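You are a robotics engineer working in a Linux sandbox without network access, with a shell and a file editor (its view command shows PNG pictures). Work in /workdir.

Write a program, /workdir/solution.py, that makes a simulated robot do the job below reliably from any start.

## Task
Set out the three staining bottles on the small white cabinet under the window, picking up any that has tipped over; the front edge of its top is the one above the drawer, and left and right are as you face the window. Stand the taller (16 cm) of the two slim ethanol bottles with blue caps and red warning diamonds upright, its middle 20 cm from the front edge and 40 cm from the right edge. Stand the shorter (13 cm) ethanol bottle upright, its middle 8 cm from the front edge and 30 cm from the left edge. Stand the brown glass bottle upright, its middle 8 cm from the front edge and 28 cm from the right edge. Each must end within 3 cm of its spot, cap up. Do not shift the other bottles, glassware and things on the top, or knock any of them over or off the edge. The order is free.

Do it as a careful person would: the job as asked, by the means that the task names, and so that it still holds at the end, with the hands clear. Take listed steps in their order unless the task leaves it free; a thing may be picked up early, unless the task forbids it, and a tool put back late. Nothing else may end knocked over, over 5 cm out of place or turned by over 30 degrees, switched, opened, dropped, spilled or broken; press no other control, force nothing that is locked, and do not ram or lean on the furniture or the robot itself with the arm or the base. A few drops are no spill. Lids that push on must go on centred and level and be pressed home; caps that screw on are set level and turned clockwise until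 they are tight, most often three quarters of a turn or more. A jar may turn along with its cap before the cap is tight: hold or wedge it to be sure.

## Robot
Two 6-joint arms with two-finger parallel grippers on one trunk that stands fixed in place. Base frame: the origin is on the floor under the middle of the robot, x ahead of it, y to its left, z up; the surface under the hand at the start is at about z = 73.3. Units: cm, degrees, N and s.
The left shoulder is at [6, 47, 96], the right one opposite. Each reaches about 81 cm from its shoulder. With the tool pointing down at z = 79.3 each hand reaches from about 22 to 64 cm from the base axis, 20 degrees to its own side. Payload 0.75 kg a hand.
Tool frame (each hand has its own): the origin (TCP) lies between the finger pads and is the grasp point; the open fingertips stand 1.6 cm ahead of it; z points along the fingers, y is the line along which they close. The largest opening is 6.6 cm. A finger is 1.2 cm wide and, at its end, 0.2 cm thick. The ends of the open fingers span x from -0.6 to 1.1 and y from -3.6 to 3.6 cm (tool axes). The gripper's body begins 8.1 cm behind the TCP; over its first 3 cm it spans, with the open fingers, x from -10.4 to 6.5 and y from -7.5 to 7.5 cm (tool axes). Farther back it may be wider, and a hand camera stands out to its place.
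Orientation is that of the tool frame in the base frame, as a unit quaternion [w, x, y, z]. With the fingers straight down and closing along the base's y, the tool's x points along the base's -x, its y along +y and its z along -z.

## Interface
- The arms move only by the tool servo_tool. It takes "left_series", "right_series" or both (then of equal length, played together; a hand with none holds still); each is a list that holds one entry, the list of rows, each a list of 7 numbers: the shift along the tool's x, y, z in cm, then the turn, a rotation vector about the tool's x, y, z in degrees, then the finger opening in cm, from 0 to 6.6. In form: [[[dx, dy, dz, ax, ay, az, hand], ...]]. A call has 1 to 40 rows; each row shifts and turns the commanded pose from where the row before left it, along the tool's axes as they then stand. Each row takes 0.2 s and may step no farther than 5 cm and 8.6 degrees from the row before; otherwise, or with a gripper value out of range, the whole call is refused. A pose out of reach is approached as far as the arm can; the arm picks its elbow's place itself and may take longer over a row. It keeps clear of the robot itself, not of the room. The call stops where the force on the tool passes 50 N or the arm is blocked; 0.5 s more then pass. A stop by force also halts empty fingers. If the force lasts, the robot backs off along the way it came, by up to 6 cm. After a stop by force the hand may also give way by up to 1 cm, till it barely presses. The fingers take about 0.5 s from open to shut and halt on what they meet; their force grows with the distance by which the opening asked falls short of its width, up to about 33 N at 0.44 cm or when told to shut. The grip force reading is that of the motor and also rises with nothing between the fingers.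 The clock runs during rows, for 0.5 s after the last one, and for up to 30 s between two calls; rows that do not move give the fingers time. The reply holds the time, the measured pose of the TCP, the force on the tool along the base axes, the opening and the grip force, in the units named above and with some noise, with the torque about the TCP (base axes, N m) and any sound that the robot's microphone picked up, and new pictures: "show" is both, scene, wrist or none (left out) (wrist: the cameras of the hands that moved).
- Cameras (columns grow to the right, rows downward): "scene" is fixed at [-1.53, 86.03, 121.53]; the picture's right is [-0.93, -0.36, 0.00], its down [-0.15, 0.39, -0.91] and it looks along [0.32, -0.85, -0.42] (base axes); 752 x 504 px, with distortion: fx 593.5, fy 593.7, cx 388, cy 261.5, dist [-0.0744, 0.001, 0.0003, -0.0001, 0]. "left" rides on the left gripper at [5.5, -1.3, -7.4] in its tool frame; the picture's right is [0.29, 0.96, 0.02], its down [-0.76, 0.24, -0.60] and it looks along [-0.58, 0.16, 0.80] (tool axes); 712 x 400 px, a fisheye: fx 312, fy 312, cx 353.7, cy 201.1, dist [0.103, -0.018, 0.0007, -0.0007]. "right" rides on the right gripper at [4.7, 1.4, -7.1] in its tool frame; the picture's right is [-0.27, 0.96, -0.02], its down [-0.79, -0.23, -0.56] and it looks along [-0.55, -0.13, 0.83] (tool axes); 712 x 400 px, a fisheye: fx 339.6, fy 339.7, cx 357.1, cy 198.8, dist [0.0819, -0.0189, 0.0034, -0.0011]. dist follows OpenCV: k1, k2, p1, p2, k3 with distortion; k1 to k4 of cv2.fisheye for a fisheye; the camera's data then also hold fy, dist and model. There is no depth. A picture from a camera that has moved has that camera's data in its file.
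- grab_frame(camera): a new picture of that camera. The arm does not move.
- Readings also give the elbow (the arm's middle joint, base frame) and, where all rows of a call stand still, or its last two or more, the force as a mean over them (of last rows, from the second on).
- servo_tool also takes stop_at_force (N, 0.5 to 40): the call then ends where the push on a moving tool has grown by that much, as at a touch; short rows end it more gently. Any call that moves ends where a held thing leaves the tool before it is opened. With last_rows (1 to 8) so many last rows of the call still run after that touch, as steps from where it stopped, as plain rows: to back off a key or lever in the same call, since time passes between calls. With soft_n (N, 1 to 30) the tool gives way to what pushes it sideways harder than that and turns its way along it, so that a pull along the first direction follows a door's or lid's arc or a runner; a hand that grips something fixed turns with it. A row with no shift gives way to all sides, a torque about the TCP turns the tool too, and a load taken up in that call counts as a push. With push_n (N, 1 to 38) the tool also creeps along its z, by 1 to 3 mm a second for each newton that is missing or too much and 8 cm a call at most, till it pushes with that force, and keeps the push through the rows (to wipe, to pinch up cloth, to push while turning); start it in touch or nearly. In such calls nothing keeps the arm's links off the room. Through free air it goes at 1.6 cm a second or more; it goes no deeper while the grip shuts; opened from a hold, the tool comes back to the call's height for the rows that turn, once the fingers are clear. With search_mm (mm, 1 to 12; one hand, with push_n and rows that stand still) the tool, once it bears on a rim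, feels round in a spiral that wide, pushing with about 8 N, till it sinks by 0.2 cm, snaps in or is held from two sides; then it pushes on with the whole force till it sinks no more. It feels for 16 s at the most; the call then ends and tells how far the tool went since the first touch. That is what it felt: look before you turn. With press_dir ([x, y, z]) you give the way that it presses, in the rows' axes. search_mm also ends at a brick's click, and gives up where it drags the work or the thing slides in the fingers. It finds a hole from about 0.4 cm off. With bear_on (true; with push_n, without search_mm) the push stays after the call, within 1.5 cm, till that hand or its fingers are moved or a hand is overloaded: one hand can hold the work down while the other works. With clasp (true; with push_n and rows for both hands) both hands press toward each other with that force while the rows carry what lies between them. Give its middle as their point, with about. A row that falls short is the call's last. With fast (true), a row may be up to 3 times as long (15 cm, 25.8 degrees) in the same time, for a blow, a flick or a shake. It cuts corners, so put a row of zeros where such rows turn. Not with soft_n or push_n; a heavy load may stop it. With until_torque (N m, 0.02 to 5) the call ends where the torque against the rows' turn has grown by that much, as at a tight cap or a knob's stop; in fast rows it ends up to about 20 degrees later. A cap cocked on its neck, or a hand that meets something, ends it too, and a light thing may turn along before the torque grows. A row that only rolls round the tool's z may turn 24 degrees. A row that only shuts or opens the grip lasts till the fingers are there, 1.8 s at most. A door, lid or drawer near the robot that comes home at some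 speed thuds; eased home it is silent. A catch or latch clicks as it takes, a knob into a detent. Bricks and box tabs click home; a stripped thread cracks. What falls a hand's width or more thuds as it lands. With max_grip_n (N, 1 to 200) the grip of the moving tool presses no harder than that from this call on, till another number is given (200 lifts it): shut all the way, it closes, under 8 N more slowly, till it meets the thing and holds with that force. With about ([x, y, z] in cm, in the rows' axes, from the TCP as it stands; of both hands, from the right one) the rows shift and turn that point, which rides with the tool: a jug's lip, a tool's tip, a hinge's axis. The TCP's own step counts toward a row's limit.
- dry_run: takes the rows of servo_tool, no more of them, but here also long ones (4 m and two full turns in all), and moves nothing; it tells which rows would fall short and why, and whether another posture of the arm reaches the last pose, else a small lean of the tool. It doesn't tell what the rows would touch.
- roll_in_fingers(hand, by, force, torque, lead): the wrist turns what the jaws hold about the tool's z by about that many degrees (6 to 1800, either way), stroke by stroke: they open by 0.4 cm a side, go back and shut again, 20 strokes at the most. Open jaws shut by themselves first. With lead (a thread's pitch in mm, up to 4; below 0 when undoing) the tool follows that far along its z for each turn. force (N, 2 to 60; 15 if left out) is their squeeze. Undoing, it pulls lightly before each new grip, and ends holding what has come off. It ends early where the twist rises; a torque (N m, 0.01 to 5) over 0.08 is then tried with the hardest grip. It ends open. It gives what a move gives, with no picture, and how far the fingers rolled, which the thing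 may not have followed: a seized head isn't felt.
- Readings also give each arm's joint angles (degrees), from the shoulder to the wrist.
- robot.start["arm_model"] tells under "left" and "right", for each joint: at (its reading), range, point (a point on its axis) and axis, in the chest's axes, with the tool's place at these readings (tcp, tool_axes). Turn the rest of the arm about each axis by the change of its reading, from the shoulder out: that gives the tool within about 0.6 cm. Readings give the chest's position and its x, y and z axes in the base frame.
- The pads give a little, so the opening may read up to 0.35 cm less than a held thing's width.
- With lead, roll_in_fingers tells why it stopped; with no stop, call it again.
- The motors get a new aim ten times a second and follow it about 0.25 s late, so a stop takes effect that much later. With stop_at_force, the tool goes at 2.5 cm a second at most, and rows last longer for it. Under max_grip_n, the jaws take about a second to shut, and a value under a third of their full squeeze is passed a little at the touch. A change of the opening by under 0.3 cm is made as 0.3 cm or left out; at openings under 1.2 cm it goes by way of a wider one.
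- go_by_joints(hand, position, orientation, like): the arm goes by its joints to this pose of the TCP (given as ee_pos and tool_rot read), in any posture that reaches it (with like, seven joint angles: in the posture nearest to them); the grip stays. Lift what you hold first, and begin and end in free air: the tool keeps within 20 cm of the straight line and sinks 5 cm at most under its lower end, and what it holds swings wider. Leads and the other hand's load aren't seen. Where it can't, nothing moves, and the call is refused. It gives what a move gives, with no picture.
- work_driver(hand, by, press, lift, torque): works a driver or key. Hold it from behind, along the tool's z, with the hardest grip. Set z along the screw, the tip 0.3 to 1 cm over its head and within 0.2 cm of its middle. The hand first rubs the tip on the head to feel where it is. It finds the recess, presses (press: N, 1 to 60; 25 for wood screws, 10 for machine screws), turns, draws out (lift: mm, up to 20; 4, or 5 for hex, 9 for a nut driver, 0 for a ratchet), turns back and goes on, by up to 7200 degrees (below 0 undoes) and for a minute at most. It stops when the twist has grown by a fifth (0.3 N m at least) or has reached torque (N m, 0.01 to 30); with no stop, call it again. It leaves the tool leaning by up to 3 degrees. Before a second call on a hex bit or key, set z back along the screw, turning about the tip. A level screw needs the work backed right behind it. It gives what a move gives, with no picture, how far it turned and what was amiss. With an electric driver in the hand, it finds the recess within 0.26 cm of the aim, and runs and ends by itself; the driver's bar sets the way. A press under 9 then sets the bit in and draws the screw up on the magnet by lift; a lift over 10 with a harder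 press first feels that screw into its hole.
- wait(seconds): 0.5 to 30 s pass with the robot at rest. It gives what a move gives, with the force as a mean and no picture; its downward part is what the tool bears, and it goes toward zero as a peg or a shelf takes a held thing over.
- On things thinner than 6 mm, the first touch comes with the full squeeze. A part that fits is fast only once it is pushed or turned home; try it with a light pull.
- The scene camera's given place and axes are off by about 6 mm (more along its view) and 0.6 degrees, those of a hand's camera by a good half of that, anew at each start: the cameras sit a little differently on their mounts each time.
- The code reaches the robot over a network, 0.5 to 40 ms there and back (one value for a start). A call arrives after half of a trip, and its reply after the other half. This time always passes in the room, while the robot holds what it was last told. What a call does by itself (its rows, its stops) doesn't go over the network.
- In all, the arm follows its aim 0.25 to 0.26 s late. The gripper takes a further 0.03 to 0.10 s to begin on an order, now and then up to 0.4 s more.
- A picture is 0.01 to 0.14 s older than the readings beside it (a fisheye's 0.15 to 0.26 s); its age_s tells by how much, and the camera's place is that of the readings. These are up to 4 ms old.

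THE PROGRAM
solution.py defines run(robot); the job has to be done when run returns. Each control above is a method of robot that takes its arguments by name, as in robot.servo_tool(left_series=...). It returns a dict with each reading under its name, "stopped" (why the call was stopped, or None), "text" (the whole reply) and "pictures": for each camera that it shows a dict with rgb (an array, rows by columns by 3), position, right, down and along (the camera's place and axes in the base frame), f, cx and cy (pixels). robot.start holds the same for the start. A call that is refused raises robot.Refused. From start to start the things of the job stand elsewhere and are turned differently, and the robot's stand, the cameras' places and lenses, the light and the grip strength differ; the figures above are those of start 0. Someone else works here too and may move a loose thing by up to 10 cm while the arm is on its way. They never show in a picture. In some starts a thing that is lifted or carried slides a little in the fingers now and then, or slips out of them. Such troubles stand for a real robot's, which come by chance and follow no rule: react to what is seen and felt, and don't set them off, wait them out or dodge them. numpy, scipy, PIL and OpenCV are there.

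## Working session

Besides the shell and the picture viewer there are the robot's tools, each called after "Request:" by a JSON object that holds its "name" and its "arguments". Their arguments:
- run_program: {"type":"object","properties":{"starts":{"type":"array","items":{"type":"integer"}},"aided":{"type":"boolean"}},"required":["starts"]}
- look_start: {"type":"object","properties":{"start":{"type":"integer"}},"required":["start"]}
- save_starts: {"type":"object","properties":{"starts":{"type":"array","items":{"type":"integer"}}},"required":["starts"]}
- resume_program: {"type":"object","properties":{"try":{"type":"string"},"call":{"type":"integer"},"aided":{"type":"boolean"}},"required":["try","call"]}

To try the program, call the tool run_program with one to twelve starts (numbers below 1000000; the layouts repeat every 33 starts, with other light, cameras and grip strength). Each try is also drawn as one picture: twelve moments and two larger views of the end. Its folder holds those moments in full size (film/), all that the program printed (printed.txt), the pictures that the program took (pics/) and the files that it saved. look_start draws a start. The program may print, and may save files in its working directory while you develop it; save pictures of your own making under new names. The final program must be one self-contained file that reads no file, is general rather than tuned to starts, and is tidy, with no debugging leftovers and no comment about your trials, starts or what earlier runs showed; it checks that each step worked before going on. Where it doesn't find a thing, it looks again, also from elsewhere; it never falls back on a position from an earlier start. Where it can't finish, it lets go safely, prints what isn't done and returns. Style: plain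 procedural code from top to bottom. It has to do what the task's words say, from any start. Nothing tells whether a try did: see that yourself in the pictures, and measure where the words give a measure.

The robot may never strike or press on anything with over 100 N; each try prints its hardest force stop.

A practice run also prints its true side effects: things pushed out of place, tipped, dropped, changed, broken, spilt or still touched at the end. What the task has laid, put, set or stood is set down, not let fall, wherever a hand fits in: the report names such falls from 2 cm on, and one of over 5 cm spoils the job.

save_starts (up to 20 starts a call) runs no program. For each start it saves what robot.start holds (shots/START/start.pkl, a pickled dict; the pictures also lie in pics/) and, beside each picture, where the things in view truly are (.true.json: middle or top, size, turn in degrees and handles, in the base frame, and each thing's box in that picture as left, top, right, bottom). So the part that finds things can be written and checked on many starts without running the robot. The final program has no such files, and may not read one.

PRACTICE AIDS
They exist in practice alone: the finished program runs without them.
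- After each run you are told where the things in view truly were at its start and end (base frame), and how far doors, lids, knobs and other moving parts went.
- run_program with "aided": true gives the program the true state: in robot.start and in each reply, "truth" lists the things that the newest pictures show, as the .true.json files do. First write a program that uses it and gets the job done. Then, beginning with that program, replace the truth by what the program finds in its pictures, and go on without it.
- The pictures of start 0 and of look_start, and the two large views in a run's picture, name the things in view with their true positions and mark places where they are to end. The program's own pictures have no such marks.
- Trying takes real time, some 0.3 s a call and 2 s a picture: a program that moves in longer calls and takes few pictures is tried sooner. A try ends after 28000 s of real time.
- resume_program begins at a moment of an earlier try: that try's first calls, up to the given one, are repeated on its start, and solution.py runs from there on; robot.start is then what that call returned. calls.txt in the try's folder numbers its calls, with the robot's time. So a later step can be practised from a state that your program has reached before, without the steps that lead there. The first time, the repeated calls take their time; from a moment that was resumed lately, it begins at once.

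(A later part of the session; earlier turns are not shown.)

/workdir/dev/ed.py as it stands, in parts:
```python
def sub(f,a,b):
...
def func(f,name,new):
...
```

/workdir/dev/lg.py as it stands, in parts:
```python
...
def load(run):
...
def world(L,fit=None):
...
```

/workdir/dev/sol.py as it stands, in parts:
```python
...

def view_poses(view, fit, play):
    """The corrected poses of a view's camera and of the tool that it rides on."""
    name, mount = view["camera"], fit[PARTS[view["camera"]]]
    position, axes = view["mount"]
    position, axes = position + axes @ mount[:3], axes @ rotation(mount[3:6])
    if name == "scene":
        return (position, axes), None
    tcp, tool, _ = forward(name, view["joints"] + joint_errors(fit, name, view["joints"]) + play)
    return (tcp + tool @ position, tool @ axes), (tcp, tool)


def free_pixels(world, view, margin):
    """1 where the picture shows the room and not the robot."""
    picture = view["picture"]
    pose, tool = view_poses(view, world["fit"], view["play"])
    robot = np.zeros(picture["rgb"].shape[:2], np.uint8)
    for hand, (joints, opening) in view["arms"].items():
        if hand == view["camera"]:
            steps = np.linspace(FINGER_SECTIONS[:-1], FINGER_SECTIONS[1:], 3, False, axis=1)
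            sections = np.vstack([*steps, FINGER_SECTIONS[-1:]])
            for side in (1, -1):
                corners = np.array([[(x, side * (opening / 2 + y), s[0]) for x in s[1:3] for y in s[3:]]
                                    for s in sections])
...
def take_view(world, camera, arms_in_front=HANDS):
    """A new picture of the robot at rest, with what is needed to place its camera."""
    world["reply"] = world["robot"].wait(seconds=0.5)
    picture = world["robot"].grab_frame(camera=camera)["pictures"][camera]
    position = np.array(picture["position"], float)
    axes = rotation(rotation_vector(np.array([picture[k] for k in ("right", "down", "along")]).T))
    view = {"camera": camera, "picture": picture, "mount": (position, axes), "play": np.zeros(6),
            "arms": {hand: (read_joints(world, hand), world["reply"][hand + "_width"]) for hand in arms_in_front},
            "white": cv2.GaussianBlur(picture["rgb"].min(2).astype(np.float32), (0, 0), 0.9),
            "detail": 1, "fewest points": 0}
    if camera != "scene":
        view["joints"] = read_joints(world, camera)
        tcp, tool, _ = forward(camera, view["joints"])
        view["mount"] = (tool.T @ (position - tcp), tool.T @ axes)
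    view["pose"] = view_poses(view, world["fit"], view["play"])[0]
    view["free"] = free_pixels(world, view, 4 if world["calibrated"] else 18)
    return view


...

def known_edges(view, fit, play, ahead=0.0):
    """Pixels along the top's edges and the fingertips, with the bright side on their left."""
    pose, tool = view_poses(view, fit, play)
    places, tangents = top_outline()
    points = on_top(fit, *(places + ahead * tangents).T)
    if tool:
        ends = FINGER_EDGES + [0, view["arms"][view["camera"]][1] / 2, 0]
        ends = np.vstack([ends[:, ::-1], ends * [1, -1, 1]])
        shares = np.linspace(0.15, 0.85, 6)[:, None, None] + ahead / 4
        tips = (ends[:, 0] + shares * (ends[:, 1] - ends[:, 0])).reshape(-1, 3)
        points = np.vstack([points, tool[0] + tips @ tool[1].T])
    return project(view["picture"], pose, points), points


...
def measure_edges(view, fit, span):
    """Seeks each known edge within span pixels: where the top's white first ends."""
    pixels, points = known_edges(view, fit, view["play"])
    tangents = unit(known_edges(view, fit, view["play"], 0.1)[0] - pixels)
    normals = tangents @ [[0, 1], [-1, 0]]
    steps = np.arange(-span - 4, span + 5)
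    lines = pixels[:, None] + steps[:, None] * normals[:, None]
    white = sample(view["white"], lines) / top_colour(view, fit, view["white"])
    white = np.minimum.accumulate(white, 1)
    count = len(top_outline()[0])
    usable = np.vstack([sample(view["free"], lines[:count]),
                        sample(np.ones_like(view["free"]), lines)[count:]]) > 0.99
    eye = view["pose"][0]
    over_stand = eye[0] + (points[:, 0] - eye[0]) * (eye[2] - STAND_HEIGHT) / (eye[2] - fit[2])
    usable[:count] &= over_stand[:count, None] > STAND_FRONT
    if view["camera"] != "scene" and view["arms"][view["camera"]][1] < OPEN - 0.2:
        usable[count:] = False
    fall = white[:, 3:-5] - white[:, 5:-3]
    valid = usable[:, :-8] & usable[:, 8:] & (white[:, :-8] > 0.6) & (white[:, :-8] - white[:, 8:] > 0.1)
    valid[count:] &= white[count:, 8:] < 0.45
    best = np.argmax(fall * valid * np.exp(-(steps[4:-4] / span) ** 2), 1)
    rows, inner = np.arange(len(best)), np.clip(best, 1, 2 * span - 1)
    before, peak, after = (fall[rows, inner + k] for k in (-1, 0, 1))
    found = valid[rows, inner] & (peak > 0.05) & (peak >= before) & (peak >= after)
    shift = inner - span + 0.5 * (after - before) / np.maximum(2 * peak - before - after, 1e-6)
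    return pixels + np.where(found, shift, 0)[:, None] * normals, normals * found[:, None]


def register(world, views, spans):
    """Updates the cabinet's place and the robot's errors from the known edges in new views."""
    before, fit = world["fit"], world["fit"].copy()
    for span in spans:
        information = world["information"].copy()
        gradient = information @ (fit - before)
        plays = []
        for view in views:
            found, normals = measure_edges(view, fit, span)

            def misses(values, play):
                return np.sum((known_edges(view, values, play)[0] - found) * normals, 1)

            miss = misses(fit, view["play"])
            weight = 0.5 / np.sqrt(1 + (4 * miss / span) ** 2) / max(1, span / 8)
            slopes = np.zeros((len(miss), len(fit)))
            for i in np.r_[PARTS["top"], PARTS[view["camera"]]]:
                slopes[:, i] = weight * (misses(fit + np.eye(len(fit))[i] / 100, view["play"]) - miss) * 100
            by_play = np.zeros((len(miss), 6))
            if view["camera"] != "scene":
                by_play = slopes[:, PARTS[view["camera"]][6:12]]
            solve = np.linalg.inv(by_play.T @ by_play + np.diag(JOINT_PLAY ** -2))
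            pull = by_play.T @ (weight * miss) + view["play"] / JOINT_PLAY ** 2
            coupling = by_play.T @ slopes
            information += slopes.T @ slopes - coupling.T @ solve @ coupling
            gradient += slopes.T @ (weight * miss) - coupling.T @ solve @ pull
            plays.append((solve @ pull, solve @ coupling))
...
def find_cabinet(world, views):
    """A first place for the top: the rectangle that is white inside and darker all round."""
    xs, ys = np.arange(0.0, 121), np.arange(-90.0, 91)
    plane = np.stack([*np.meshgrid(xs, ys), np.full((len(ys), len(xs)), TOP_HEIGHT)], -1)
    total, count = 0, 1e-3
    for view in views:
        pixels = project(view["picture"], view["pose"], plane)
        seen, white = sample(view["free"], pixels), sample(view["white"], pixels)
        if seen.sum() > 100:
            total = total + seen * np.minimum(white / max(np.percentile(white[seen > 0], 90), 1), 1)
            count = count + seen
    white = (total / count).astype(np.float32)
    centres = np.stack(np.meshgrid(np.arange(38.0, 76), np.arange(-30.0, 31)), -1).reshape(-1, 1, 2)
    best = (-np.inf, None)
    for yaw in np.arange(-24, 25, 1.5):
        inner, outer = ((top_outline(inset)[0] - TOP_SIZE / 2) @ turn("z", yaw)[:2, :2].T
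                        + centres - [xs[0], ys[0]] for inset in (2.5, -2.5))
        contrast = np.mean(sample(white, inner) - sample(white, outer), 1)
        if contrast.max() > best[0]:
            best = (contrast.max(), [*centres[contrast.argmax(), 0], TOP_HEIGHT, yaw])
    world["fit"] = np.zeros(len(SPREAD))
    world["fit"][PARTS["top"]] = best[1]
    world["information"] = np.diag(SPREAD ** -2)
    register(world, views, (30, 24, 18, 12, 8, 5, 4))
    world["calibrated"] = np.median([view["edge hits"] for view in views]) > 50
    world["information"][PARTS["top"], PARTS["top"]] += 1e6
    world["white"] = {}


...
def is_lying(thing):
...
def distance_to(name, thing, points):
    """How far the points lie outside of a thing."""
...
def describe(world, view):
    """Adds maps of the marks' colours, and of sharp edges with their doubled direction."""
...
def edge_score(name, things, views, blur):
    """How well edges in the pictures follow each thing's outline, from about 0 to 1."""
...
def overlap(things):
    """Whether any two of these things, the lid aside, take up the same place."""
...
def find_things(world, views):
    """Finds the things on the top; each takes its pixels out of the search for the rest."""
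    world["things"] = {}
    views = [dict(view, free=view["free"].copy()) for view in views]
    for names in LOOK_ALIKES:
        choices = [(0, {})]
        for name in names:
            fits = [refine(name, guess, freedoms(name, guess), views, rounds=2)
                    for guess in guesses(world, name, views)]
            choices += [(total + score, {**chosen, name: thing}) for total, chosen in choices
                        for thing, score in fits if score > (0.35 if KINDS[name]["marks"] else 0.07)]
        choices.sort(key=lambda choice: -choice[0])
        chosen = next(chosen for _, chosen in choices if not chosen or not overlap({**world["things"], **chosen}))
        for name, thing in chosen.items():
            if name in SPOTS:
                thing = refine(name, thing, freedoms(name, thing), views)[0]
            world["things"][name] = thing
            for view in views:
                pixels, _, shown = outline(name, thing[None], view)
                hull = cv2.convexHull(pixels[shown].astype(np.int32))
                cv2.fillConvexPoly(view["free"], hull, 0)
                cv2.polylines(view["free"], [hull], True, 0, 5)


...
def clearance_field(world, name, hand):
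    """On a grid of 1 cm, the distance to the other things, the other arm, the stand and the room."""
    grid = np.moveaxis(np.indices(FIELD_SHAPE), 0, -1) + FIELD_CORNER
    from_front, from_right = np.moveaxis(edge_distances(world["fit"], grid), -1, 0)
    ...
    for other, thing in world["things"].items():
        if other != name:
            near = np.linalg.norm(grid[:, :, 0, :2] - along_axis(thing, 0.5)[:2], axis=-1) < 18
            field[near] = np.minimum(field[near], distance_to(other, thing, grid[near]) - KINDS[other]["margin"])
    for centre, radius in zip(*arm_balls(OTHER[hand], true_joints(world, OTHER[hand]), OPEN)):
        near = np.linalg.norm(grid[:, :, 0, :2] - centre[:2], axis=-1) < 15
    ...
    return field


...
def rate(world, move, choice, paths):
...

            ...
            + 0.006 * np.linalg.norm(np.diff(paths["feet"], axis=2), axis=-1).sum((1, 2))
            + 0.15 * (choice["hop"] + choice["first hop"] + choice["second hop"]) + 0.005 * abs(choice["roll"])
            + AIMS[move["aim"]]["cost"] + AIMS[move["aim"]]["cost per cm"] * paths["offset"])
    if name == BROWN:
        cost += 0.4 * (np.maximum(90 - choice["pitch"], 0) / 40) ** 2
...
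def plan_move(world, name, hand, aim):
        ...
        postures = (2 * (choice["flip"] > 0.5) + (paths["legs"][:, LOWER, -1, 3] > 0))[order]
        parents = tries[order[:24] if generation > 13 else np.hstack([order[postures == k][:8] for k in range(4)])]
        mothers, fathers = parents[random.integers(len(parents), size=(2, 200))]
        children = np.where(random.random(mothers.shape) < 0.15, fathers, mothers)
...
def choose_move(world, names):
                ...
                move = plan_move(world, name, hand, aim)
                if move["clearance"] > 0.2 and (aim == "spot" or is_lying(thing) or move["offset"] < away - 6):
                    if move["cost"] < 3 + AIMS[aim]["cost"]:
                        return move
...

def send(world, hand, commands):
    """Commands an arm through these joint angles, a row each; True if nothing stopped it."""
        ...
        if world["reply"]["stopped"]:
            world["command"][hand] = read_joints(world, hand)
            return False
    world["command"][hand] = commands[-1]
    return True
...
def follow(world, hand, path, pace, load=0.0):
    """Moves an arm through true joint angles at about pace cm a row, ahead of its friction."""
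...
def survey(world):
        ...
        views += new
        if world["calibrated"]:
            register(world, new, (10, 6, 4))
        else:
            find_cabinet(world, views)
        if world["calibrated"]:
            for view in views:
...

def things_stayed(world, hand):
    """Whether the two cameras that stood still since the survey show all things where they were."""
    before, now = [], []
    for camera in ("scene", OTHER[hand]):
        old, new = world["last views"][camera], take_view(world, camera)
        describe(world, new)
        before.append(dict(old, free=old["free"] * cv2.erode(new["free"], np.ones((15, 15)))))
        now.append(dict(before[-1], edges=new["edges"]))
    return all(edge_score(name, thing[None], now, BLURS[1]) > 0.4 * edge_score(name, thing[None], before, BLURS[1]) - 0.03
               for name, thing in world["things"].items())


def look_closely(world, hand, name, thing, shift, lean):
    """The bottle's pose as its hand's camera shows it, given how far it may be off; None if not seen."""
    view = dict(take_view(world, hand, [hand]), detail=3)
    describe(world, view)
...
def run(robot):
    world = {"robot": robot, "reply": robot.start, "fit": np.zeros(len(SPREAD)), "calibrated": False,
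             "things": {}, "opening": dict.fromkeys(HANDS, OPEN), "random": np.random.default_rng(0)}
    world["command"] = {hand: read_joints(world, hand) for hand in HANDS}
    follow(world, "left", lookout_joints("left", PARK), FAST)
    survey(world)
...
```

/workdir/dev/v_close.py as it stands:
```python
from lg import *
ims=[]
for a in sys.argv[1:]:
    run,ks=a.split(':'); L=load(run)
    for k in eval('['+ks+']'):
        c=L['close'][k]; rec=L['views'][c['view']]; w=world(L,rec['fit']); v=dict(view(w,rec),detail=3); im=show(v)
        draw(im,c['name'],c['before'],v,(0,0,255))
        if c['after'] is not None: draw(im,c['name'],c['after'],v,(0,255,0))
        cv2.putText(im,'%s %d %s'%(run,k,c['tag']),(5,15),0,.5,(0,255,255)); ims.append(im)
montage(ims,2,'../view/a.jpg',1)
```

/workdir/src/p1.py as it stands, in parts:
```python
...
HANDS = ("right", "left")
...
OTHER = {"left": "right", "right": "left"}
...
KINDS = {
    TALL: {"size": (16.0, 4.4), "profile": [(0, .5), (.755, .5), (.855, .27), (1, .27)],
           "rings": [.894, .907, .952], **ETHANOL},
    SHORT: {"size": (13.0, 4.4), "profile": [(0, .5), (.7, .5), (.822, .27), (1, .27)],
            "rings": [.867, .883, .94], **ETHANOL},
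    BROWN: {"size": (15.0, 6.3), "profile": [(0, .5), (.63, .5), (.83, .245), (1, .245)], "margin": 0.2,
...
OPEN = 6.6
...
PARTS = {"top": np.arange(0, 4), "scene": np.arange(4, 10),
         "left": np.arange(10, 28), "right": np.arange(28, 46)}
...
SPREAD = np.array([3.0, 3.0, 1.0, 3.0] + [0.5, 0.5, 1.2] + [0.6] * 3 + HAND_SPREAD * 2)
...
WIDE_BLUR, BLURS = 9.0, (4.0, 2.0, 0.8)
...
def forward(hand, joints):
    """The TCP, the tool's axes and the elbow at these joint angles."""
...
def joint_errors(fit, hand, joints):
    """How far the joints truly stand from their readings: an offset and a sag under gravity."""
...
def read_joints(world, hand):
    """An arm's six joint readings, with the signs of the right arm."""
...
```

View /workdir/runs/023_start106/film.png

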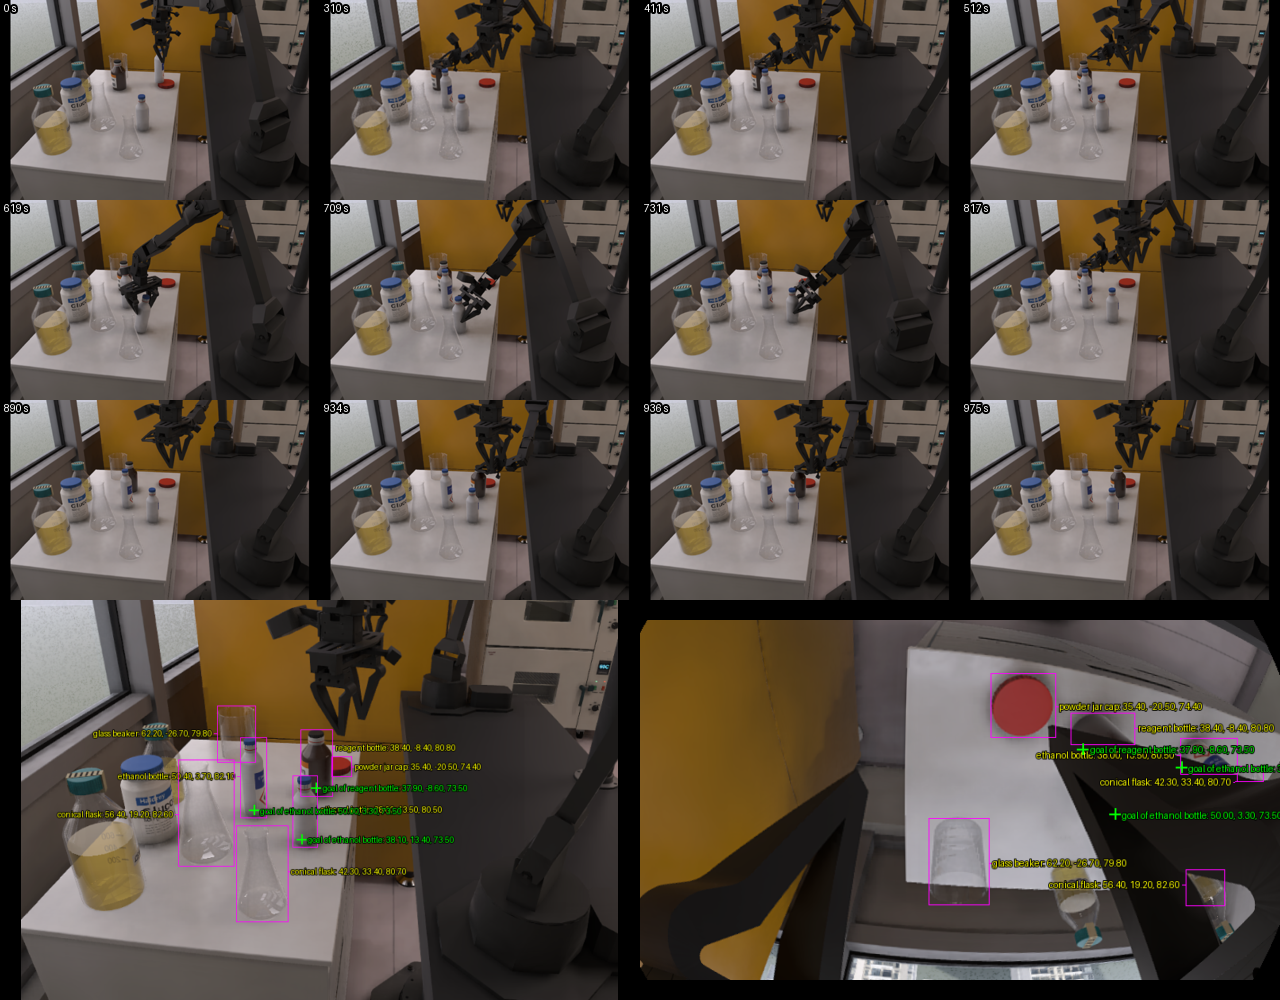

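```bash
cd /workdir/dev; export OMP_NUM_THREADS=1; awk '($1>312&&$1<322)||($1>408&&$1<418)||($1>504&&$1<511)||($1>814&&$1<824)||($1>912&&$1<938)' ../runs/023_start106/trace.txt | cut -c1-170; python v_close.py 023_start106:15,-1; python - <<'EOF'
from lg import *
L=load('023_start106')
for c in L['calls']:
    t=c['reply']['clock']
    if 314<t<331 or 408<t<428: print(t,c['reply']['left_ee_pos'],c['reply']['right_wrist_force'],c['reply']['stopped'], [l for l in c['reply']['text'].split('\n') if 'sound' in l or 'heard' in l])
for t,tag,h,(tcp,ax),T in L['truth']:
    T=T['things'] if isinstance(T,dict) else T
    for b in T:
        if b['name']=='reagent bottle' and tag=='after 0.0' and h=='right' and t>300: print(t,(np.array(b['centre'])-tcp).round(1),b['size'],b['foot_top_z'],ax[:,2])
EOF
```

```text
 313.6 move_bottle/take_hold r z 13.55 err [ 0.02  0.13 -0.21] lead [ 0.  -2.1  1.  -0.6  0.2  0.8] w 6.61 
 314.5 take_hold/settle r z 13.52 err [-0.04  0.09 -0.24] lead [-0.2 -2.4  1.1 -0.7  0.4  0.4] w 6.61 
 315.5 take_hold/settle r z 13.96 err [ 0.04 -0.06  0.2 ] lead [-0.2 -2.2  1.1 -0.6  0.2  0.4] w 6.61 
 316.7 opening 3.8 w 3.8 F 0.2 z 13.88 
 317.9 opening 0.0 w 3.35 F 33.2 z 13.88 
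 317.9 -> take_hold [-0.34  0.01 -0.11]
 320.9 move_bottle/carry r z 16.16 err [-0.08  0.18  0.6 ] lead [0. 0. 0. 0. 0. 0.] w 0.0 stopped in row 8 (right hand): the held thing left the tool; the commanded pose 
 320.9 -> carry False
 321.9 opening 0.7 w 0.59 F 0.0 z 16.16 
 408.4 take_hold/settle r z 13.45 err [-0.06 -0.03 -0.26] lead [-0.2 -1.2  0.4  0.   0.2 -0.2] w 6.57 
 409.4 take_hold/settle r z 13.76 err [-0.04 -0.06  0.04] lead [-0.2 -1.5  0.2 -0.4  0.   0.2] w 6.57 
 410.6 opening 3.8 w 3.87 F 0.0 z 13.70 
 411.6 opening 0.0 w 3.35 F 32.9 z 13.70 
 411.6 -> take_hold [-0.36  0.01 -0.13]
 413.8 move_bottle/carry r z 15.10 err [-0.23 -0.07 -0.42] lead [ 0.1 -2.7 -0.2  0.1  0.  -0.7] w 3.35 
 414.8 carry/settle r z 15.16 err [-0.14 -0.14 -0.36] lead [-0.1 -2.2 -0.9 -0.7  0.5 -0.3] w 3.35 
 417.2 move_bottle/carry r z 16.39 err [-0.05  0.03  0.92] lead [0. 0. 0. 0. 0. 0.] w 0.0 stopped in row 7 (right hand): the held thing left the tool; the commanded pose 
 417.2 -> carry False
 504.9 opening 3.9 w 3.91 F 0.0 z 13.76 
 506.1 opening 0.0 w 3.35 F 32.9 z 13.78 
 506.1 -> take_hold [-0.3  -0.01 -0.04]
 510.8 FAULT brown bottle 4 0.0
 510.8 move_bottle/carry r z 17.77 err [-3.4   1.13  2.13] lead [ 0.2 -1.4 -0.   0.5  0.2 -0.2] w 0.0 
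 510.8 -> carry False
 814.2 move_bottle/take_hold r z 13.70 err [ 0.09  0.02 -0.11] lead [ 0.3  0.9 -0.4  0.5  0.5 -0.1] w 6.61 
 815.4 opening 3.9 w 3.91 F 0.1 z 13.68 
 816.7 opening 0.0 w 3.31 F 33.1 z 13.72 
 816.7 -> take_hold [-0.31  0.   -0.09]
 819.5 move_bottle/carry r z 15.13 err [-0.2  -0.06 -0.48] lead [ 0.1 -2.8  0.1 -0.1 -0.1 -0.3] w 3.31 
 820.6 carry/settle r z 15.50 err [ 0.04 -0.16 -0.1 ] lead [ 0.1 -2.7 -0.7 -0.3  0.6 -0. ] w 3.31 
 823.0 move_bottle/carry r z 16.42 err [ 1.18 -0.4   0.83] lead [0. 0. 0. 0. 0. 0.] w 0.0 stopped in row 7 (right hand): the held thing left the tool; the commanded pose 
 823.0 -> carry False
 912.3 take_hold/settle r z 13.79 err [-0.03 -0.04 -0.05] lead [-0.2 -1.9 -0.4  0.1 -0.5 -0. ] w 6.61 
 913.5 opening 3.8 w 3.8 F 0.0 z 13.96 
 914.8 opening 0.0 w 3.33 F 33.2 z 13.95 
 914.8 -> take_hold [-0.28 -0.01 -0.06]
 916.6 move_bottle/carry r z 15.16 err [-0.14 -0.01 -0.48] lead [ 0.1 -2.8  0.3 -0.3  0.5 -0.3] w 3.33 
 917.7 carry/settle r z 15.56 err [-0.08  0.01 -0.08] lead [-0.1 -2.7 -0.5 -0.6  0.7  0.1] w 3.33 
 919.7 move_bottle/carry r z 15.66 err [-0.1  -0.14  0.09] lead [ 0.1 -1.8 -0.4 -0.4  0.5  0.3] w 3.33 
 921.4 move_bottle/carry r z 15.54 err [-0.06 -0.19 -0.05] lead [ 0.2  0.4 -0.7 -0.1  0.5  0.3] w 3.33 
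 923.4 move_bottle/carry r z 15.26 err [-0.07 -0.24 -0.35] lead [ 0.2 -2.6  0.5 -0.1  0.   0.3] w 3.33 
 923.4 -> carry True
 924.4 CLOSE straighten brown bottle ('end', [-0.09, 0.08, -0.21], 'axis', [2.7, -0.6, -0.1])
 927.0 move_bottle/straighten r z 15.72 err [-0.03 -0.01 -0.1 ] lead [ 0.2  0.3 -0.6 -0.4  0.5 -0. ] w 3.33 
 928.1 move_bottle/set_down r z 15.42 err [0.03 0.12 0.1 ] lead [ 0.2  0.4 -0.5 -0.3 -0.1 -0.1] w 3.33 
 929.3 move_bottle/set_down r z 14.93 err [-0.07  0.1  -0.09] lead [ 0.1  0.3 -0.1 -0.3  0.3  0.1] w 3.33 
 930.4 move_bottle/set_down r z 14.57 err [ 0.06 -0.09  0.04] lead [-0.1  0.3 -0.3 -0.4  0.2  0.2] w 3.33 
 931.6 move_bottle/set_down r z 14.19 err [0.09 0.   0.02] lead [ 0.3  0.4 -0.5 -0.1 -0.2  0.1] w 3.33 
 932.5 move_bottle/set_down r z 14.17 err [0.13 0.08 0.38] lead [ 0.4  0.7 -0.3  0.4  0.1  0.4] w 3.33 
 933.7 move_bottle/set_down r z 14.16 err [0.07 0.11 0.39] lead [ 0.4  1.   0.4  0.8 -0.4  0.5] w 3.33 
 935.6 opening 4.0 w 4.03 F 0.0 z 14.19 
 936.9 opening 6.6 w 6.61 F 0.1 z 14.18 
314.5 [28.64, 31.11, 105.83] [15.2, 15.7, -9.2] None []
315.5 [28.64, 31.11, 105.83] [14.3, 15.3, -10.2] None []
320.9 [28.63, 31.11, 105.83] [-1.9, -2.7, 2.0] stopped in row 8 (right hand): the held thing left the tool; the commanded pose is now the measured one []
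325.7 [28.63, 31.11, 105.83] [-0.8, -1.0, -8.8] None []
330.1 [28.63, 31.11, 105.83] [11.5, 8.9, 3.7] None []
408.4 [28.94, 31.09, 105.53] [11.6, 12.1, -7.3] None []
409.4 [28.94, 31.09, 105.53] [13.1, 15.0, -9.8] None []
413.8 [28.94, 31.09, 105.53] [10.5, 10.7, -14.9] None []
414.8 [28.94, 31.09, 105.53] [-1.6, -1.7, -13.0] None []
417.2 [28.94, 31.08, 105.54] [-1.7, -3.4, -0.8] stopped in row 7 (right hand): the held thing left the tool; the commanded pose is now the measured one []
422.1 [28.94, 31.08, 105.54] [1.0, -1.9, -9.0] None []
426.6 [28.94, 31.08, 105.54] [10.6, 8.4, 4.1] None []
317.9 [-0.3 -0.1 -6.3] [7.1, 7.1, 14.6] [73.5, 88.2] [ 0.94 -0.13 -0.32]
411.6 [-0.2 -0.1 -6.1] [7.1, 7.1, 14.6] [73.5, 88.1] [ 0.94 -0.11 -0.31]
506.1 [-0.4 -0.  -6.2] [7.1, 7.1, 14.6] [73.5, 88.1] [ 0.93 -0.13 -0.33]
816.7 [-0.4 -0.1 -6.1] [7.1, 7.1, 14.6] [73.5, 88.1] [ 0.93 -0.11 -0.34]
914.8 [-0.4  0.  -6.4] [7.1, 7.1, 14.6] [73.5, 88.1] [ 0.92 -0.16 -0.35]
```

View /workdir/view/a.jpg

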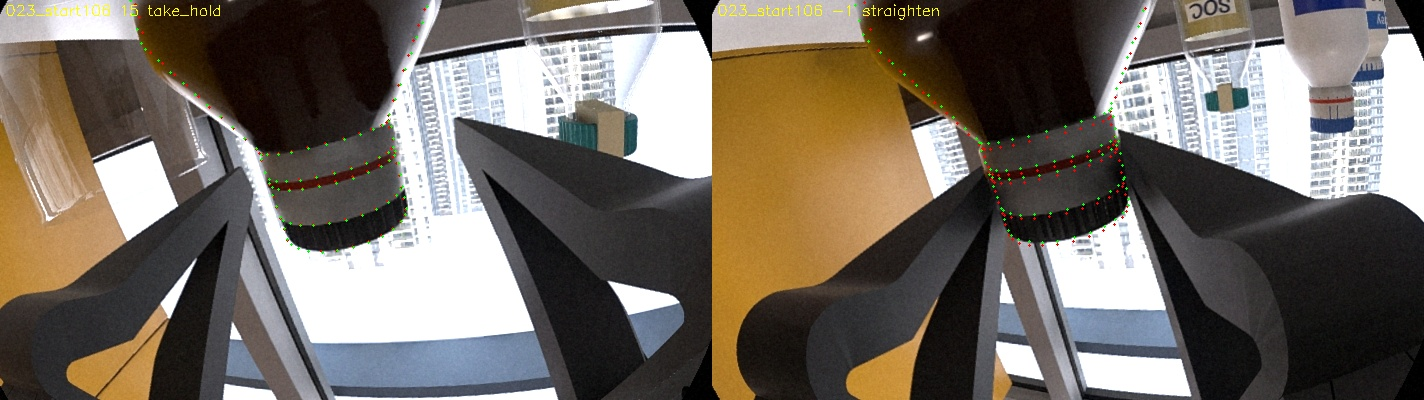

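```bash
cd /workdir/dev; export OMP_NUM_THREADS=1; python - <<'EOF'
from lg import *
for run,h in (('023_start106','left'),('023_start102','right'),('014_start88','left')):
    L=load(run); acc=[]; cmd=None; n=0
    for c in L['calls']:
        if c['hand']==h:
            cmd=c['cmd']
            if 'look_from' in c['tag']:
                acc.append(S.forward(h,c['true'])[0]-S.forward(h,c['aim'])[0])
                if len(acc)==4: print(run,'%.0f'%c['reply']['clock'],'mean err',np.mean(acc,0).round(2)); acc=[]; n+=1
        elif c['reply']['stopped']:
            print('   stop of other hand; measured - commanded',(np.array(c['reply'][h+'_ee_pos'])-S.forward(h,cmd)[0]).round(2),c['reply']['stopped'][30:60])
        if n>6: break
EOF
```

```text
023_start106 31 mean err [-0.02  0.14  0.04]
023_start106 148 mean err [-0.08  0.1   0.04]
023_start106 264 mean err [-0.12  0.02  0.  ]
   stop of other hand; measured - commanded [ 0.12  0.06 -0.06]  the held thing left the tool;
023_start106 358 mean err [ 0.07 -0.07 -0.51]
   stop of other hand; measured - commanded [ 0.32 -0.11 -0.34]  the held thing left the tool;
023_start106 454 mean err [ 0.13 -0.18 -0.68]
023_start106 548 mean err [ 0.13 -0.14 -0.81]
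023_start106 654 mean err [ 0.21 -0.12 -1.03]
023_start102 16 mean err [ 0.14  0.08 -0.1 ]
023_start102 152 mean err [-0.01 -0.08 -0.29]
   stop of other hand; measured - commanded [ 0.18  0.1  -0.46]  the held thing left the tool;
023_start102 252 mean err [ 0.17  0.17 -0.92]
023_start102 380 mean err [ 0.24  0.23 -0.87]
023_start102 481 mean err [ 0.16  0.26 -0.93]
023_start102 588 mean err [ 0.22  0.16 -0.94]
023_start102 685 mean err [ 0.25  0.18 -0.93]
014_start88 29 mean err [-0.06 -0.03 -0.11]
014_start88 138 mean err [-0.09  0.   -0.14]
   stop of other hand; measured - commanded [ 0.12  0.05 -0.42]  the force on the tool passed 
014_start88 235 mean err [ 0.09 -0.03 -0.85]
   stop of other hand; measured - commanded [ 0.52 -0.09 -0.76]  the force on the tool passed 
014_start88 333 mean err [ 0.26 -0.05 -0.72]
   stop of other hand; measured - commanded [ 0.66 -0.25 -1.15]  the arm was blocked; the comm
014_start88 436 mean err [ 0.28 -0.26 -0.83]
   stop of other hand; measured - commanded [ 0.62 -0.53 -1.38]  the arm was blocked; the comm
014_start88 536 mean err [ 0.21 -0.35 -0.82]
   stop of other hand; measured - commanded [ 0.88 -0.57 -1.65]  the arm was blocked; the comm
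014_start88 631 mean err [ 0.35 -0.27 -0.94]
```

```bash
cd /workdir/dev; export OMP_NUM_THREADS=1; python - <<'EOF'
from ed import *
sub('src/p5.py','''            world["command"][hand] = read_joints(world, hand)
            return False
''','''            reset_commands(world)
            return False
''')
sub('src/p5.py','''def send(world, hand, commands):''','''def reset_commands(world):
    """At the start and after any stop, both arms' commanded poses are their measured ones."""
    world["command"] = {hand: read_joints(world, hand) for hand in HANDS}


def send(world, hand, commands):''')
sub('src/p5.py','''    world["command"] = {hand: read_joints(world, hand) for hand in HANDS}
    follow(''','''    reset_commands(world)
    follow(''')
sub('src/p1.py','= 14, 3','= 18, 3')
func('src/p5.py','things_stayed','''
def things_stayed(world, hand):
    """Whether the two cameras that stood still since the survey show all things where they were."""
    before, now = [], []
    for camera in ("scene", OTHER[hand]):
        old, new = world["last views"][camera], take_view(world, camera)
        describe(world, new)
        before.append(dict(old, free=old["free"] * cv2.erode(new["free"], np.ones((15, 15)))))
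        now.append(dict(before[-1], edges=new["edges"]))
    for name, thing in world["things"].items():
        score_before, score_now = (edge_score(name, thing[None], views, BLURS[1]) for views in (before, now))
        if score_now < 0.4 * score_before - 0.03:
            return False
    return True
''')
sub('src/p2.py','''    view = {"camera": camera, "picture": picture, "mount": (position, axes), "play": np.zeros(6),
            "arms": {hand: (read_joints(world, hand), world["reply"][hand + "_width"]) for hand in arms_in_front},
            "white": cv2.GaussianBlur(picture["rgb"].min(2).astype(np.float32), (0, 0), 0.9),
            "detail": 1, "fewest points": 0}
''','''    arms = {hand: (read_joints(world, hand), world["reply"][hand + "_width"]) for hand in arms_in_front}
    view = {"camera": camera, "picture": picture, "mount": (position, axes), "play": np.zeros(6),
            "white": cv2.GaussianBlur(picture["rgb"].min(2).astype(np.float32), (0, 0), 0.9),
            "arms": arms, "detail": 1, "fewest points": 0}
''')
sub('src/p2.py','''
            def misses(values, play):
                return np.sum((known_edges(view, values, play)[0] - found) * normals, 1)

            miss = misses(fit, view["play"])
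''','''            miss = edge_misses(view, fit, found, normals)
''')
sub('src/p2.py','''                slopes[:, i] = weight * (misses(fit + np.eye(len(fit))[i] / 100, view["play"]) - miss) * 100
''','''                nudged = fit + 0.01 * np.eye(len(fit))[i]
                slopes[:, i] = weight * (edge_misses(view, nudged, found, normals) - miss) / 0.01
''')
sub('src/p2.py','''def register(world, views, spans):''','''def edge_misses(view, fit, found, normals):
    """By how many pixels the known edges miss those found in the picture."""
    return np.sum((known_edges(view, fit)[0] - found) * normals, 1)


def register(world, views, spans):''')
s=open('/workdir/src/p2.py').read()
s=s.replace('def known_edges(view, fit, play, ahead=0.0)','def known_edges(view, fit, ahead=0.0)').replace('view_poses(view, fit, play)','view_poses(view, fit)')
s=s.replace(', view["play"])','@@').replace(', view["play"], 0.1)',', 0.1)').replace('@@',')')
s=s.replace('''    tcp, tool, _ = forward(name, view["joints"] + joint_errors(fit, name, view["joints"]) + play)''','''    tcp, tool, _ = forward(name, view["joints"] + joint_errors(fit, name, view["joints"]) + view["play"])''')
open('/workdir/src/p2.py','w').write(s)
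sub('src/p2.py','''    world["fit"] = np.zeros(len(SPREAD))
    world["fit"][PARTS["top"]] = best[1]
''','''    world["fit"][PARTS["top"]] = best[1]
''')
sub('src/p2.py','''    world["information"][PARTS["top"], PARTS["top"]] += 1e6
    world["white"] = {}
''','''    if world["calibrated"]:
        world["information"][PARTS["top"], PARTS["top"]] += 1e6
    else:
        world["fit"] = np.zeros(len(SPREAD))
''')
sub('src/p5.py','''    world = {"robot": robot, "reply": robot.start, "fit": np.zeros(len(SPREAD)), "calibrated": False,
             "things": {}, "opening": dict.fromkeys(HANDS, OPEN), "random": np.random.default_rng(0)}
''','''    world = {"robot": robot, "reply": robot.start, "opening": dict.fromkeys(HANDS, OPEN),
             "fit": np.zeros(len(SPREAD)), "calibrated": False, "white": {}, "things": {},
             "random": np.random.default_rng(0)}
''')
sub('src/p3.py','''        chosen = next(chosen for _, chosen in choices if not chosen or not overlap({**world["things"], **chosen}))
''','''        chosen = next(chosen for _, chosen in choices
                      if not chosen or not overlap({**world["things"], **chosen}))
''')
sub('src/p4.py','''            field[near] = np.minimum(field[near], distance_to(other, thing, grid[near]) - KINDS[other]["margin"])
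''','''            gaps = distance_to(other, thing, grid[near]) - KINDS[other]["margin"]
            field[near] = np.minimum(field[near], gaps)
''')
sub('src/p4.py','''choice["second hop"]) + 0.005 * abs(choice["roll"])
''','''choice["second hop"])
            + 0.005 * abs(choice["roll"])
''')
sub('src/p4.py','''        parents = tries[order[:24] if generation > 13 else np.hstack([order[postures == k][:8] for k in range(4)])]
''','''        best_of_each_posture = np.hstack([order[postures == k][:8] for k in range(4)])
        parents = tries[order[:24] if generation > 13 else best_of_each_posture]
''')
sub('src/p4.py','''                if move["clearance"] > 0.2 and (aim == "spot" or is_lying(thing) or move["offset"] < away - 6):
''','''                helps = aim == "spot" or is_lying(thing) or move["offset"] < away - 6
                if helps and move["clearance"] > 0.2:
''')
EOF
./build.sh dev; awk 'length>110' sol.py; grep -n "view_poses\|known_edges" sol.py; python - <<'EOF'
import ast,re,builtins
s=open('sol.py').read(); t=ast.parse(s)
names=[n.id for n in ast.walk(t) if isinstance(n,ast.Name) and isinstance(n.ctx,ast.Load)]
top={x.id for n in t.body if isinstance(n,ast.Assign) for x in ast.walk(n.targets[0]) if isinstance(x,ast.Name)}|{n.name for n in t.body if isinstance(n,ast.FunctionDef)}
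print('unused top',[n for n in top if n not in names])
for f in t.body:
    if isinstance(f,ast.FunctionDef):
        st={n.id for n in ast.walk(f) if isinstance(n,ast.Name) and isinstance(n.ctx,ast.Store)}|{a.arg for a in ast.walk(f) if isinstance(a,ast.arg)}
        ld={n.id for n in ast.walk(f) if isinstance(n,ast.Name) and isinstance(n.ctx,ast.Load)}
        u=st-ld-{'_'}; m=ld-st-top-set(dir(builtins))-{'np','cv2','itertools','Rotation','map_coordinates'}
        if u or m: print(f.name,'unused',u,'undefined',m)
EOF
```

```text
268:def view_poses(view, fit):
282:    pose, tool = view_poses(view, world["fit"])
324:    view["pose"] = view_poses(view, world["fit"])[0]
337:def known_edges(view, fit, ahead=0.0):
339:    pose, tool = view_poses(view, fit)
364:    pixels, points = known_edges(view, fit)
365:    tangents = unit(known_edges(view, fit, 0.1)[0] - pixels)
392:    return np.sum((known_edges(view, fit)[0] - found) * normals, 1)
425:            view["pose"] = view_poses(view, fit)[0]
unused top ['run']
```

Request:
{"name": "run_program", "arguments": {"starts": [106]}}

```text
start 106: the program ran to its end; ended at 359 s after 227 calls; force stops 0; side effects: none; picture: runs/024_start106/film.png
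truly, at the start (base frame, cm): ethanol bottle middle [39.3, -19.7, 83.9], turned -76.0 degrees; window cabinet top top [55.0, 3.3, 73.5], turned -91.0 degrees; ethanol bottle middle [40.9, 19.1, 80.5], turned -34.0 degrees; reagent bottle middle [58.7, -13.9, 80.8], turned 95.0 degrees; powder jar cap middle [35.8, -19.4, 74.4], turned -115.0 degrees; conical flask middle [56.4, 19.2, 82.6], turned -73.0 degrees; conical flask middle [42.3, 33.4, 80.7], turned -91.0 degrees; glass beaker middle [62.2, -26.7, 79.8], turned -127.0 degrees; powder jar middle [69.1, 14.1, 81.5], turned -106.0 degrees; media bottle middle [72.0, 0.1, 82.4], turned -80.0 degrees; window cabinet drawer middle [45.4, 3.4, 57.8], slid to 0.0 (shut 0.0, open 38.0)
truly, at the end (base frame, cm): ethanol bottle middle [49.8, 3.3, 82.1], turned -93.0 degrees; window cabinet top top [55.0, 3.3, 73.5], turned -91.0 degrees; ethanol bottle middle [38.0, 13.1, 80.5], turned -49.0 degrees; reagent bottle middle [38.3, -8.4, 80.8], turned 90.0 degrees; conical flask middle [42.3, 33.4, 80.7], turned -91.0 degrees; powder jar cap middle [35.8, -19.4, 74.4], turned -115.0 degrees; conical flask middle [56.4, 19.2, 82.6], turned -73.0 degrees; glass beaker middle [62.2, -26.7, 79.8], turned -127.0 degrees
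truly, parts that move: window cabinet drawer slides from 0 (shut) to 380 (open) mm: 0 at the start, 0 to 0 on the way, 0 at the end
moves ['tr', 'br', 'sl'] 416s
```

Request:
{"name": "run_program", "arguments": {"starts": [200,203,207,209,210,211,212]}}

```text
start 200: the program ran to its end; ended at 506 s after 295 calls; force stops 0; side effects: none; picture: runs/025_start200/film.png
truly, at the start (base frame, cm): ethanol bottle middle [54.4, -17.4, 74.6], turned -90.0 degrees; window cabinet top top [56.2, 7.7, 72.2], turned -84.0 degrees; ethanol bottle middle [41.3, 25.1, 79.2], turned -96.0 degrees; reagent bottle middle [61.6, -4.4, 79.8], turned -170.0 degrees; powder jar cap middle [38.8, -17.1, 73.1], turned -27.0 degrees; conical flask middle [40.3, 36.3, 79.5], turned -84.0 degrees; conical flask middle [55.2, 24.3, 81.4], turned -37.0 degrees; media bottle middle [66.1, 38.9, 83.5], turned -64.0 degrees; powder jar middle [69.0, 20.1, 80.4], turned -99.0 degrees; media bottle middle [72.2, 5.5, 81.2], turned -70.0 degrees; glass beaker middle [70.1, -21.0, 78.6], turned -84.0 degrees
truly, at the end (base frame, cm): ethanol bottle middle [51.4, 7.3, 80.8], turned -22.0 degrees; window cabinet top top [56.2, 7.7, 72.2], turned -84.0 degrees; ethanol bottle middle [38.2, 15.9, 79.2], turned -109.0 degrees; reagent bottle middle [40.4, -6.0, 79.8], turned 168.0 degrees; conical flask middle [40.3, 36.3, 79.5], turned -84.0 degrees; powder jar cap middle [38.8, -17.1, 73.1], turned -27.0 degrees; conical flask middle [55.2, 24.3, 81.4], turned -37.0 degrees
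truly, parts that move: window cabinet drawer slides from 0 (shut) to 380 (open) mm: 0 at the start, 0 to 0 on the way, 0 at the end
moves ['br', 'sl', 'trnearer', 'tr'] 769s

start 203: the program ran to its end; ended at 359 s after 228 calls; force stops 0; side effects: none; picture: runs/025_start203/film.png
truly, at the start (base frame, cm): ethanol bottle middle [41.5, -24.1, 83.2], turned -85.0 degrees; window cabinet top top [57.8, -0.2, 73.7], turned -92.0 degrees; ethanol bottle middle [45.5, 18.4, 80.0], turned -11.0 degrees; reagent bottle middle [63.9, -19.3, 81.1], turned -91.0 degrees; powder jar cap middle [38.1, -22.7, 74.6], turned -132.0 degrees; conical flask middle [60.3, 17.1, 82.9], turned -122.0 degrees; glass beaker middle [64.3, -31.6, 80.1], turned -62.0 degrees; conical flask middle [52.4, 31.7, 81.0], turned -33.0 degrees; media bottle middle [74.6, -3.6, 82.7], turned -106.0 degrees; wrapped label tape roll middle [33.6, -21.8, 54.8], turned -95.0 degrees; wrapped label tape roll middle [33.8, -12.8, 54.8], turned -95.0 degrees
truly, at the end (base frame, cm): ethanol bottle middle [51.8, -0.2, 81.4], turned -27.0 degrees; window cabinet top top [57.8, -0.2, 73.7], turned -92.0 degrees; ethanol bottle middle [40.7, 10.1, 80.0], turned -30.0 degrees; reagent bottle middle [40.0, -11.4, 81.1], turned -92.0 degrees; powder jar cap middle [38.1, -22.7, 74.6], turned -132.0 degrees; conical flask middle [52.4, 31.7, 81.0], turned -33.0 degrees; conical flask middle [60.3, 17.1, 82.9], turned -122.0 degrees; glass beaker middle [64.3, -31.6, 80.1], turned -62.0 degrees
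truly, parts that move: window cabinet drawer slides from 0 (shut) to 380 (open) mm: 72.1 at the start, 72.1 to 72.1 on the way, 72.1 at the end
moves ['tr', 'br', 'sl'] 511s

start 207: the program ran to its end; ended at 374 s after 229 calls; force stops 0; side effects: none; picture: runs/025_start207/film.png
truly, at the start (base frame, cm): ethanol bottle middle [45.7, -17.1, 75.6], turned 105.0 degrees; ethanol bottle middle [40.3, 21.4, 79.8], turned -133.0 degrees; reagent bottle middle [58.4, -17.0, 80.7], turned 129.0 degrees; powder jar cap middle [31.7, -23.4, 74.3], turned -119.0 degrees; conical flask middle [41.7, 31.3, 80.6], turned -93.0 degrees; conical flask middle [54.4, 24.0, 82.5], turned -119.0 degrees; powder jar middle [67.7, 10.9, 81.7], turned -108.0 degrees; media bottle middle [68.1, -2.9, 82.4], turned -134.0 degrees; glass beaker middle [63.3, -27.1, 79.8], turned -93.0 degrees; media bottle middle [67.7, 29.9, 84.7], turned -73.0 degrees
truly, at the end (base frame, cm): ethanol bottle middle [46.5, 1.2, 81.3], turned -169.0 degrees; ethanol bottle middle [36.2, 10.9, 79.8], turned -158.0 degrees; reagent bottle middle [35.4, -10.2, 80.7], turned 132.0 degrees; conical flask middle [41.7, 31.3, 80.6], turned -93.0 degrees; powder jar cap middle [31.7, -23.4, 74.3], turned -119.0 degrees; conical flask middle [54.4, 24.0, 82.5], turned -119.0 degrees; glass beaker middle [63.3, -27.1, 79.8], turned -93.0 degrees; media bottle middle [67.7, 29.9, 84.7], turned -73.0 degrees
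truly, parts that move: window cabinet drawer slides from 0 (shut) to 380 (open) mm: 0 at the start, 0 to 0 on the way, 0 at the end
moves ['tr', 'br', 'sl'] 565s

start 209: the program ran to its end; ended at 370 s after 229 calls; force stops 0; side effects: none; picture: runs/025_start209/film.png
truly, at the start (base frame, cm): ethanol bottle middle [46.2, -13.6, 74.7], turned -57.0 degrees; window cabinet top top [50.7, 6.7, 72.4], turned -84.0 degrees; ethanol bottle middle [32.8, 22.4, 79.3], turned -78.0 degrees; reagent bottle middle [60.2, -10.5, 79.9], turned 93.0 degrees; conical flask middle [52.2, 23.8, 81.5], turned -139.0 degrees; powder jar cap middle [34.4, -19.9, 73.3], turned -129.0 degrees; conical flask middle [34.7, 35.2, 79.7], turned -84.0 degrees; powder jar middle [63.5, 19.1, 80.3], turned -99.0 degrees; media bottle middle [66.2, 4.4, 81.4], turned -74.0 degrees; media bottle middle [60.5, 37.9, 83.7], turned -64.0 degrees
truly, at the end (base frame, cm): ethanol bottle middle [44.9, 6.6, 80.9], turned -30.0 degrees; window cabinet top top [50.7, 6.7, 72.4], turned -84.0 degrees; ethanol bottle middle [32.3, 14.4, 79.3], turned -85.0 degrees; reagent bottle middle [35.1, -6.5, 79.9], turned 75.0 degrees; conical flask middle [34.7, 35.2, 79.7], turned -84.0 degrees; powder jar cap middle [34.4, -19.9, 73.3], turned -129.0 degrees; conical flask middle [52.2, 23.8, 81.5], turned -139.0 degrees; media bottle middle [60.5, 37.9, 83.7], turned -64.0 degrees; powder jar middle [63.5, 19.1, 80.3], turned -99.0 degrees
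truly, parts that move: window cabinet drawer slides from 0 (shut) to 380 (open) mm: 0 at the start, 0 to 0 on the way, 0 at the end
moves ['tr', 'br', 'sl'] 563s

start 210: the program ran to its end; ended at 386 s after 235 calls; force stops 0; side effects: none; picture: runs/025_start210/film.png
truly, at the start (base frame, cm): ethanol bottle middle [55.0, -21.9, 74.7], turned -88.0 degrees; window cabinet top top [59.3, -0.6, 72.3], turned -91.0 degrees; ethanol bottle middle [46.1, 16.1, 79.3], turned 10.0 degrees; reagent bottle middle [61.1, -16.2, 80.0], turned 52.0 degrees; powder jar cap middle [39.2, -24.1, 73.2], turned -115.0 degrees; conical flask middle [46.9, 29.6, 79.6], turned -91.0 degrees; glass beaker middle [72.7, -34.9, 78.7], turned -54.0 degrees; conical flask middle [60.5, 14.2, 81.5], turned -50.0 degrees; media bottle middle [76.1, -3.1, 81.3], turned -127.0 degrees
truly, at the end (base frame, cm): ethanol bottle middle [54.2, -0.4, 81.0], turned -72.0 degrees; window cabinet top top [59.3, -0.6, 72.3], turned -91.0 degrees; ethanol bottle middle [42.1, 9.0, 79.3], turned -10.0 degrees; reagent bottle middle [42.4, -12.2, 80.0], turned 34.0 degrees; conical flask middle [46.9, 29.6, 79.6], turned -91.0 degrees; powder jar cap middle [39.2, -24.1, 73.2], turned -115.0 degrees; conical flask middle [60.5, 14.2, 81.5], turned -50.0 degrees
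truly, parts that move: window cabinet drawer slides from 0 (shut) to 380 (open) mm: 0 at the start, 0 to 0 on the way, 0 at the end
moves ['br', 'tr', 'sl'] 621s

start 211: the simulator could not run this start; take another

start 212: the program ran to its end; ended at 369 s after 229 calls; force stops 0; side effects: none; picture: runs/025_start212/film.png
truly, at the start (base frame, cm): ethanol bottle middle [42.7, -27.0, 75.9], turned -95.0 degrees; window cabinet top top [50.9, -4.9, 73.7], turned -95.0 degrees; ethanol bottle middle [36.4, 14.6, 80.0], turned 143.0 degrees; reagent bottle middle [54.0, -22.3, 81.4], turned -4.0 degrees; conical flask middle [49.4, 16.2, 82.9], turned -128.0 degrees; powder jar cap middle [27.7, -26.9, 74.6], turned -95.0 degrees; glass beaker middle [63.2, -36.6, 80.1], turned -147.0 degrees; conical flask middle [40.6, 26.1, 81.0], turned -95.0 degrees; powder jar middle [65.8, 4.8, 81.8], turned -110.0 degrees; media bottle middle [67.3, -9.2, 82.7], turned -62.0 degrees; media bottle middle [66.5, 23.8, 85.0], turned -75.0 degrees
truly, at the end (base frame, cm): ethanol bottle middle [46.0, -4.4, 81.5], turned -136.0 degrees; ethanol bottle middle [34.8, 6.1, 80.0], turned 120.0 degrees; reagent bottle middle [33.1, -15.1, 81.4], turned -4.0 degrees; conical flask middle [40.6, 26.1, 81.0], turned -95.0 degrees; powder jar cap middle [27.7, -26.9, 74.6], turned -95.0 degrees; conical flask middle [49.4, 16.2, 82.9], turned -128.0 degrees; glass beaker middle [63.2, -36.6, 80.1], turned -147.0 degrees; media bottle middle [66.5, 23.8, 85.0], turned -75.0 degrees
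truly, parts that move: window cabinet drawer slides from 0 (shut) to 380 (open) mm: 0 at the start, 0 to 0 on the way, 0 at the end
moves ['tr', 'br', 'sl'] 561s
```

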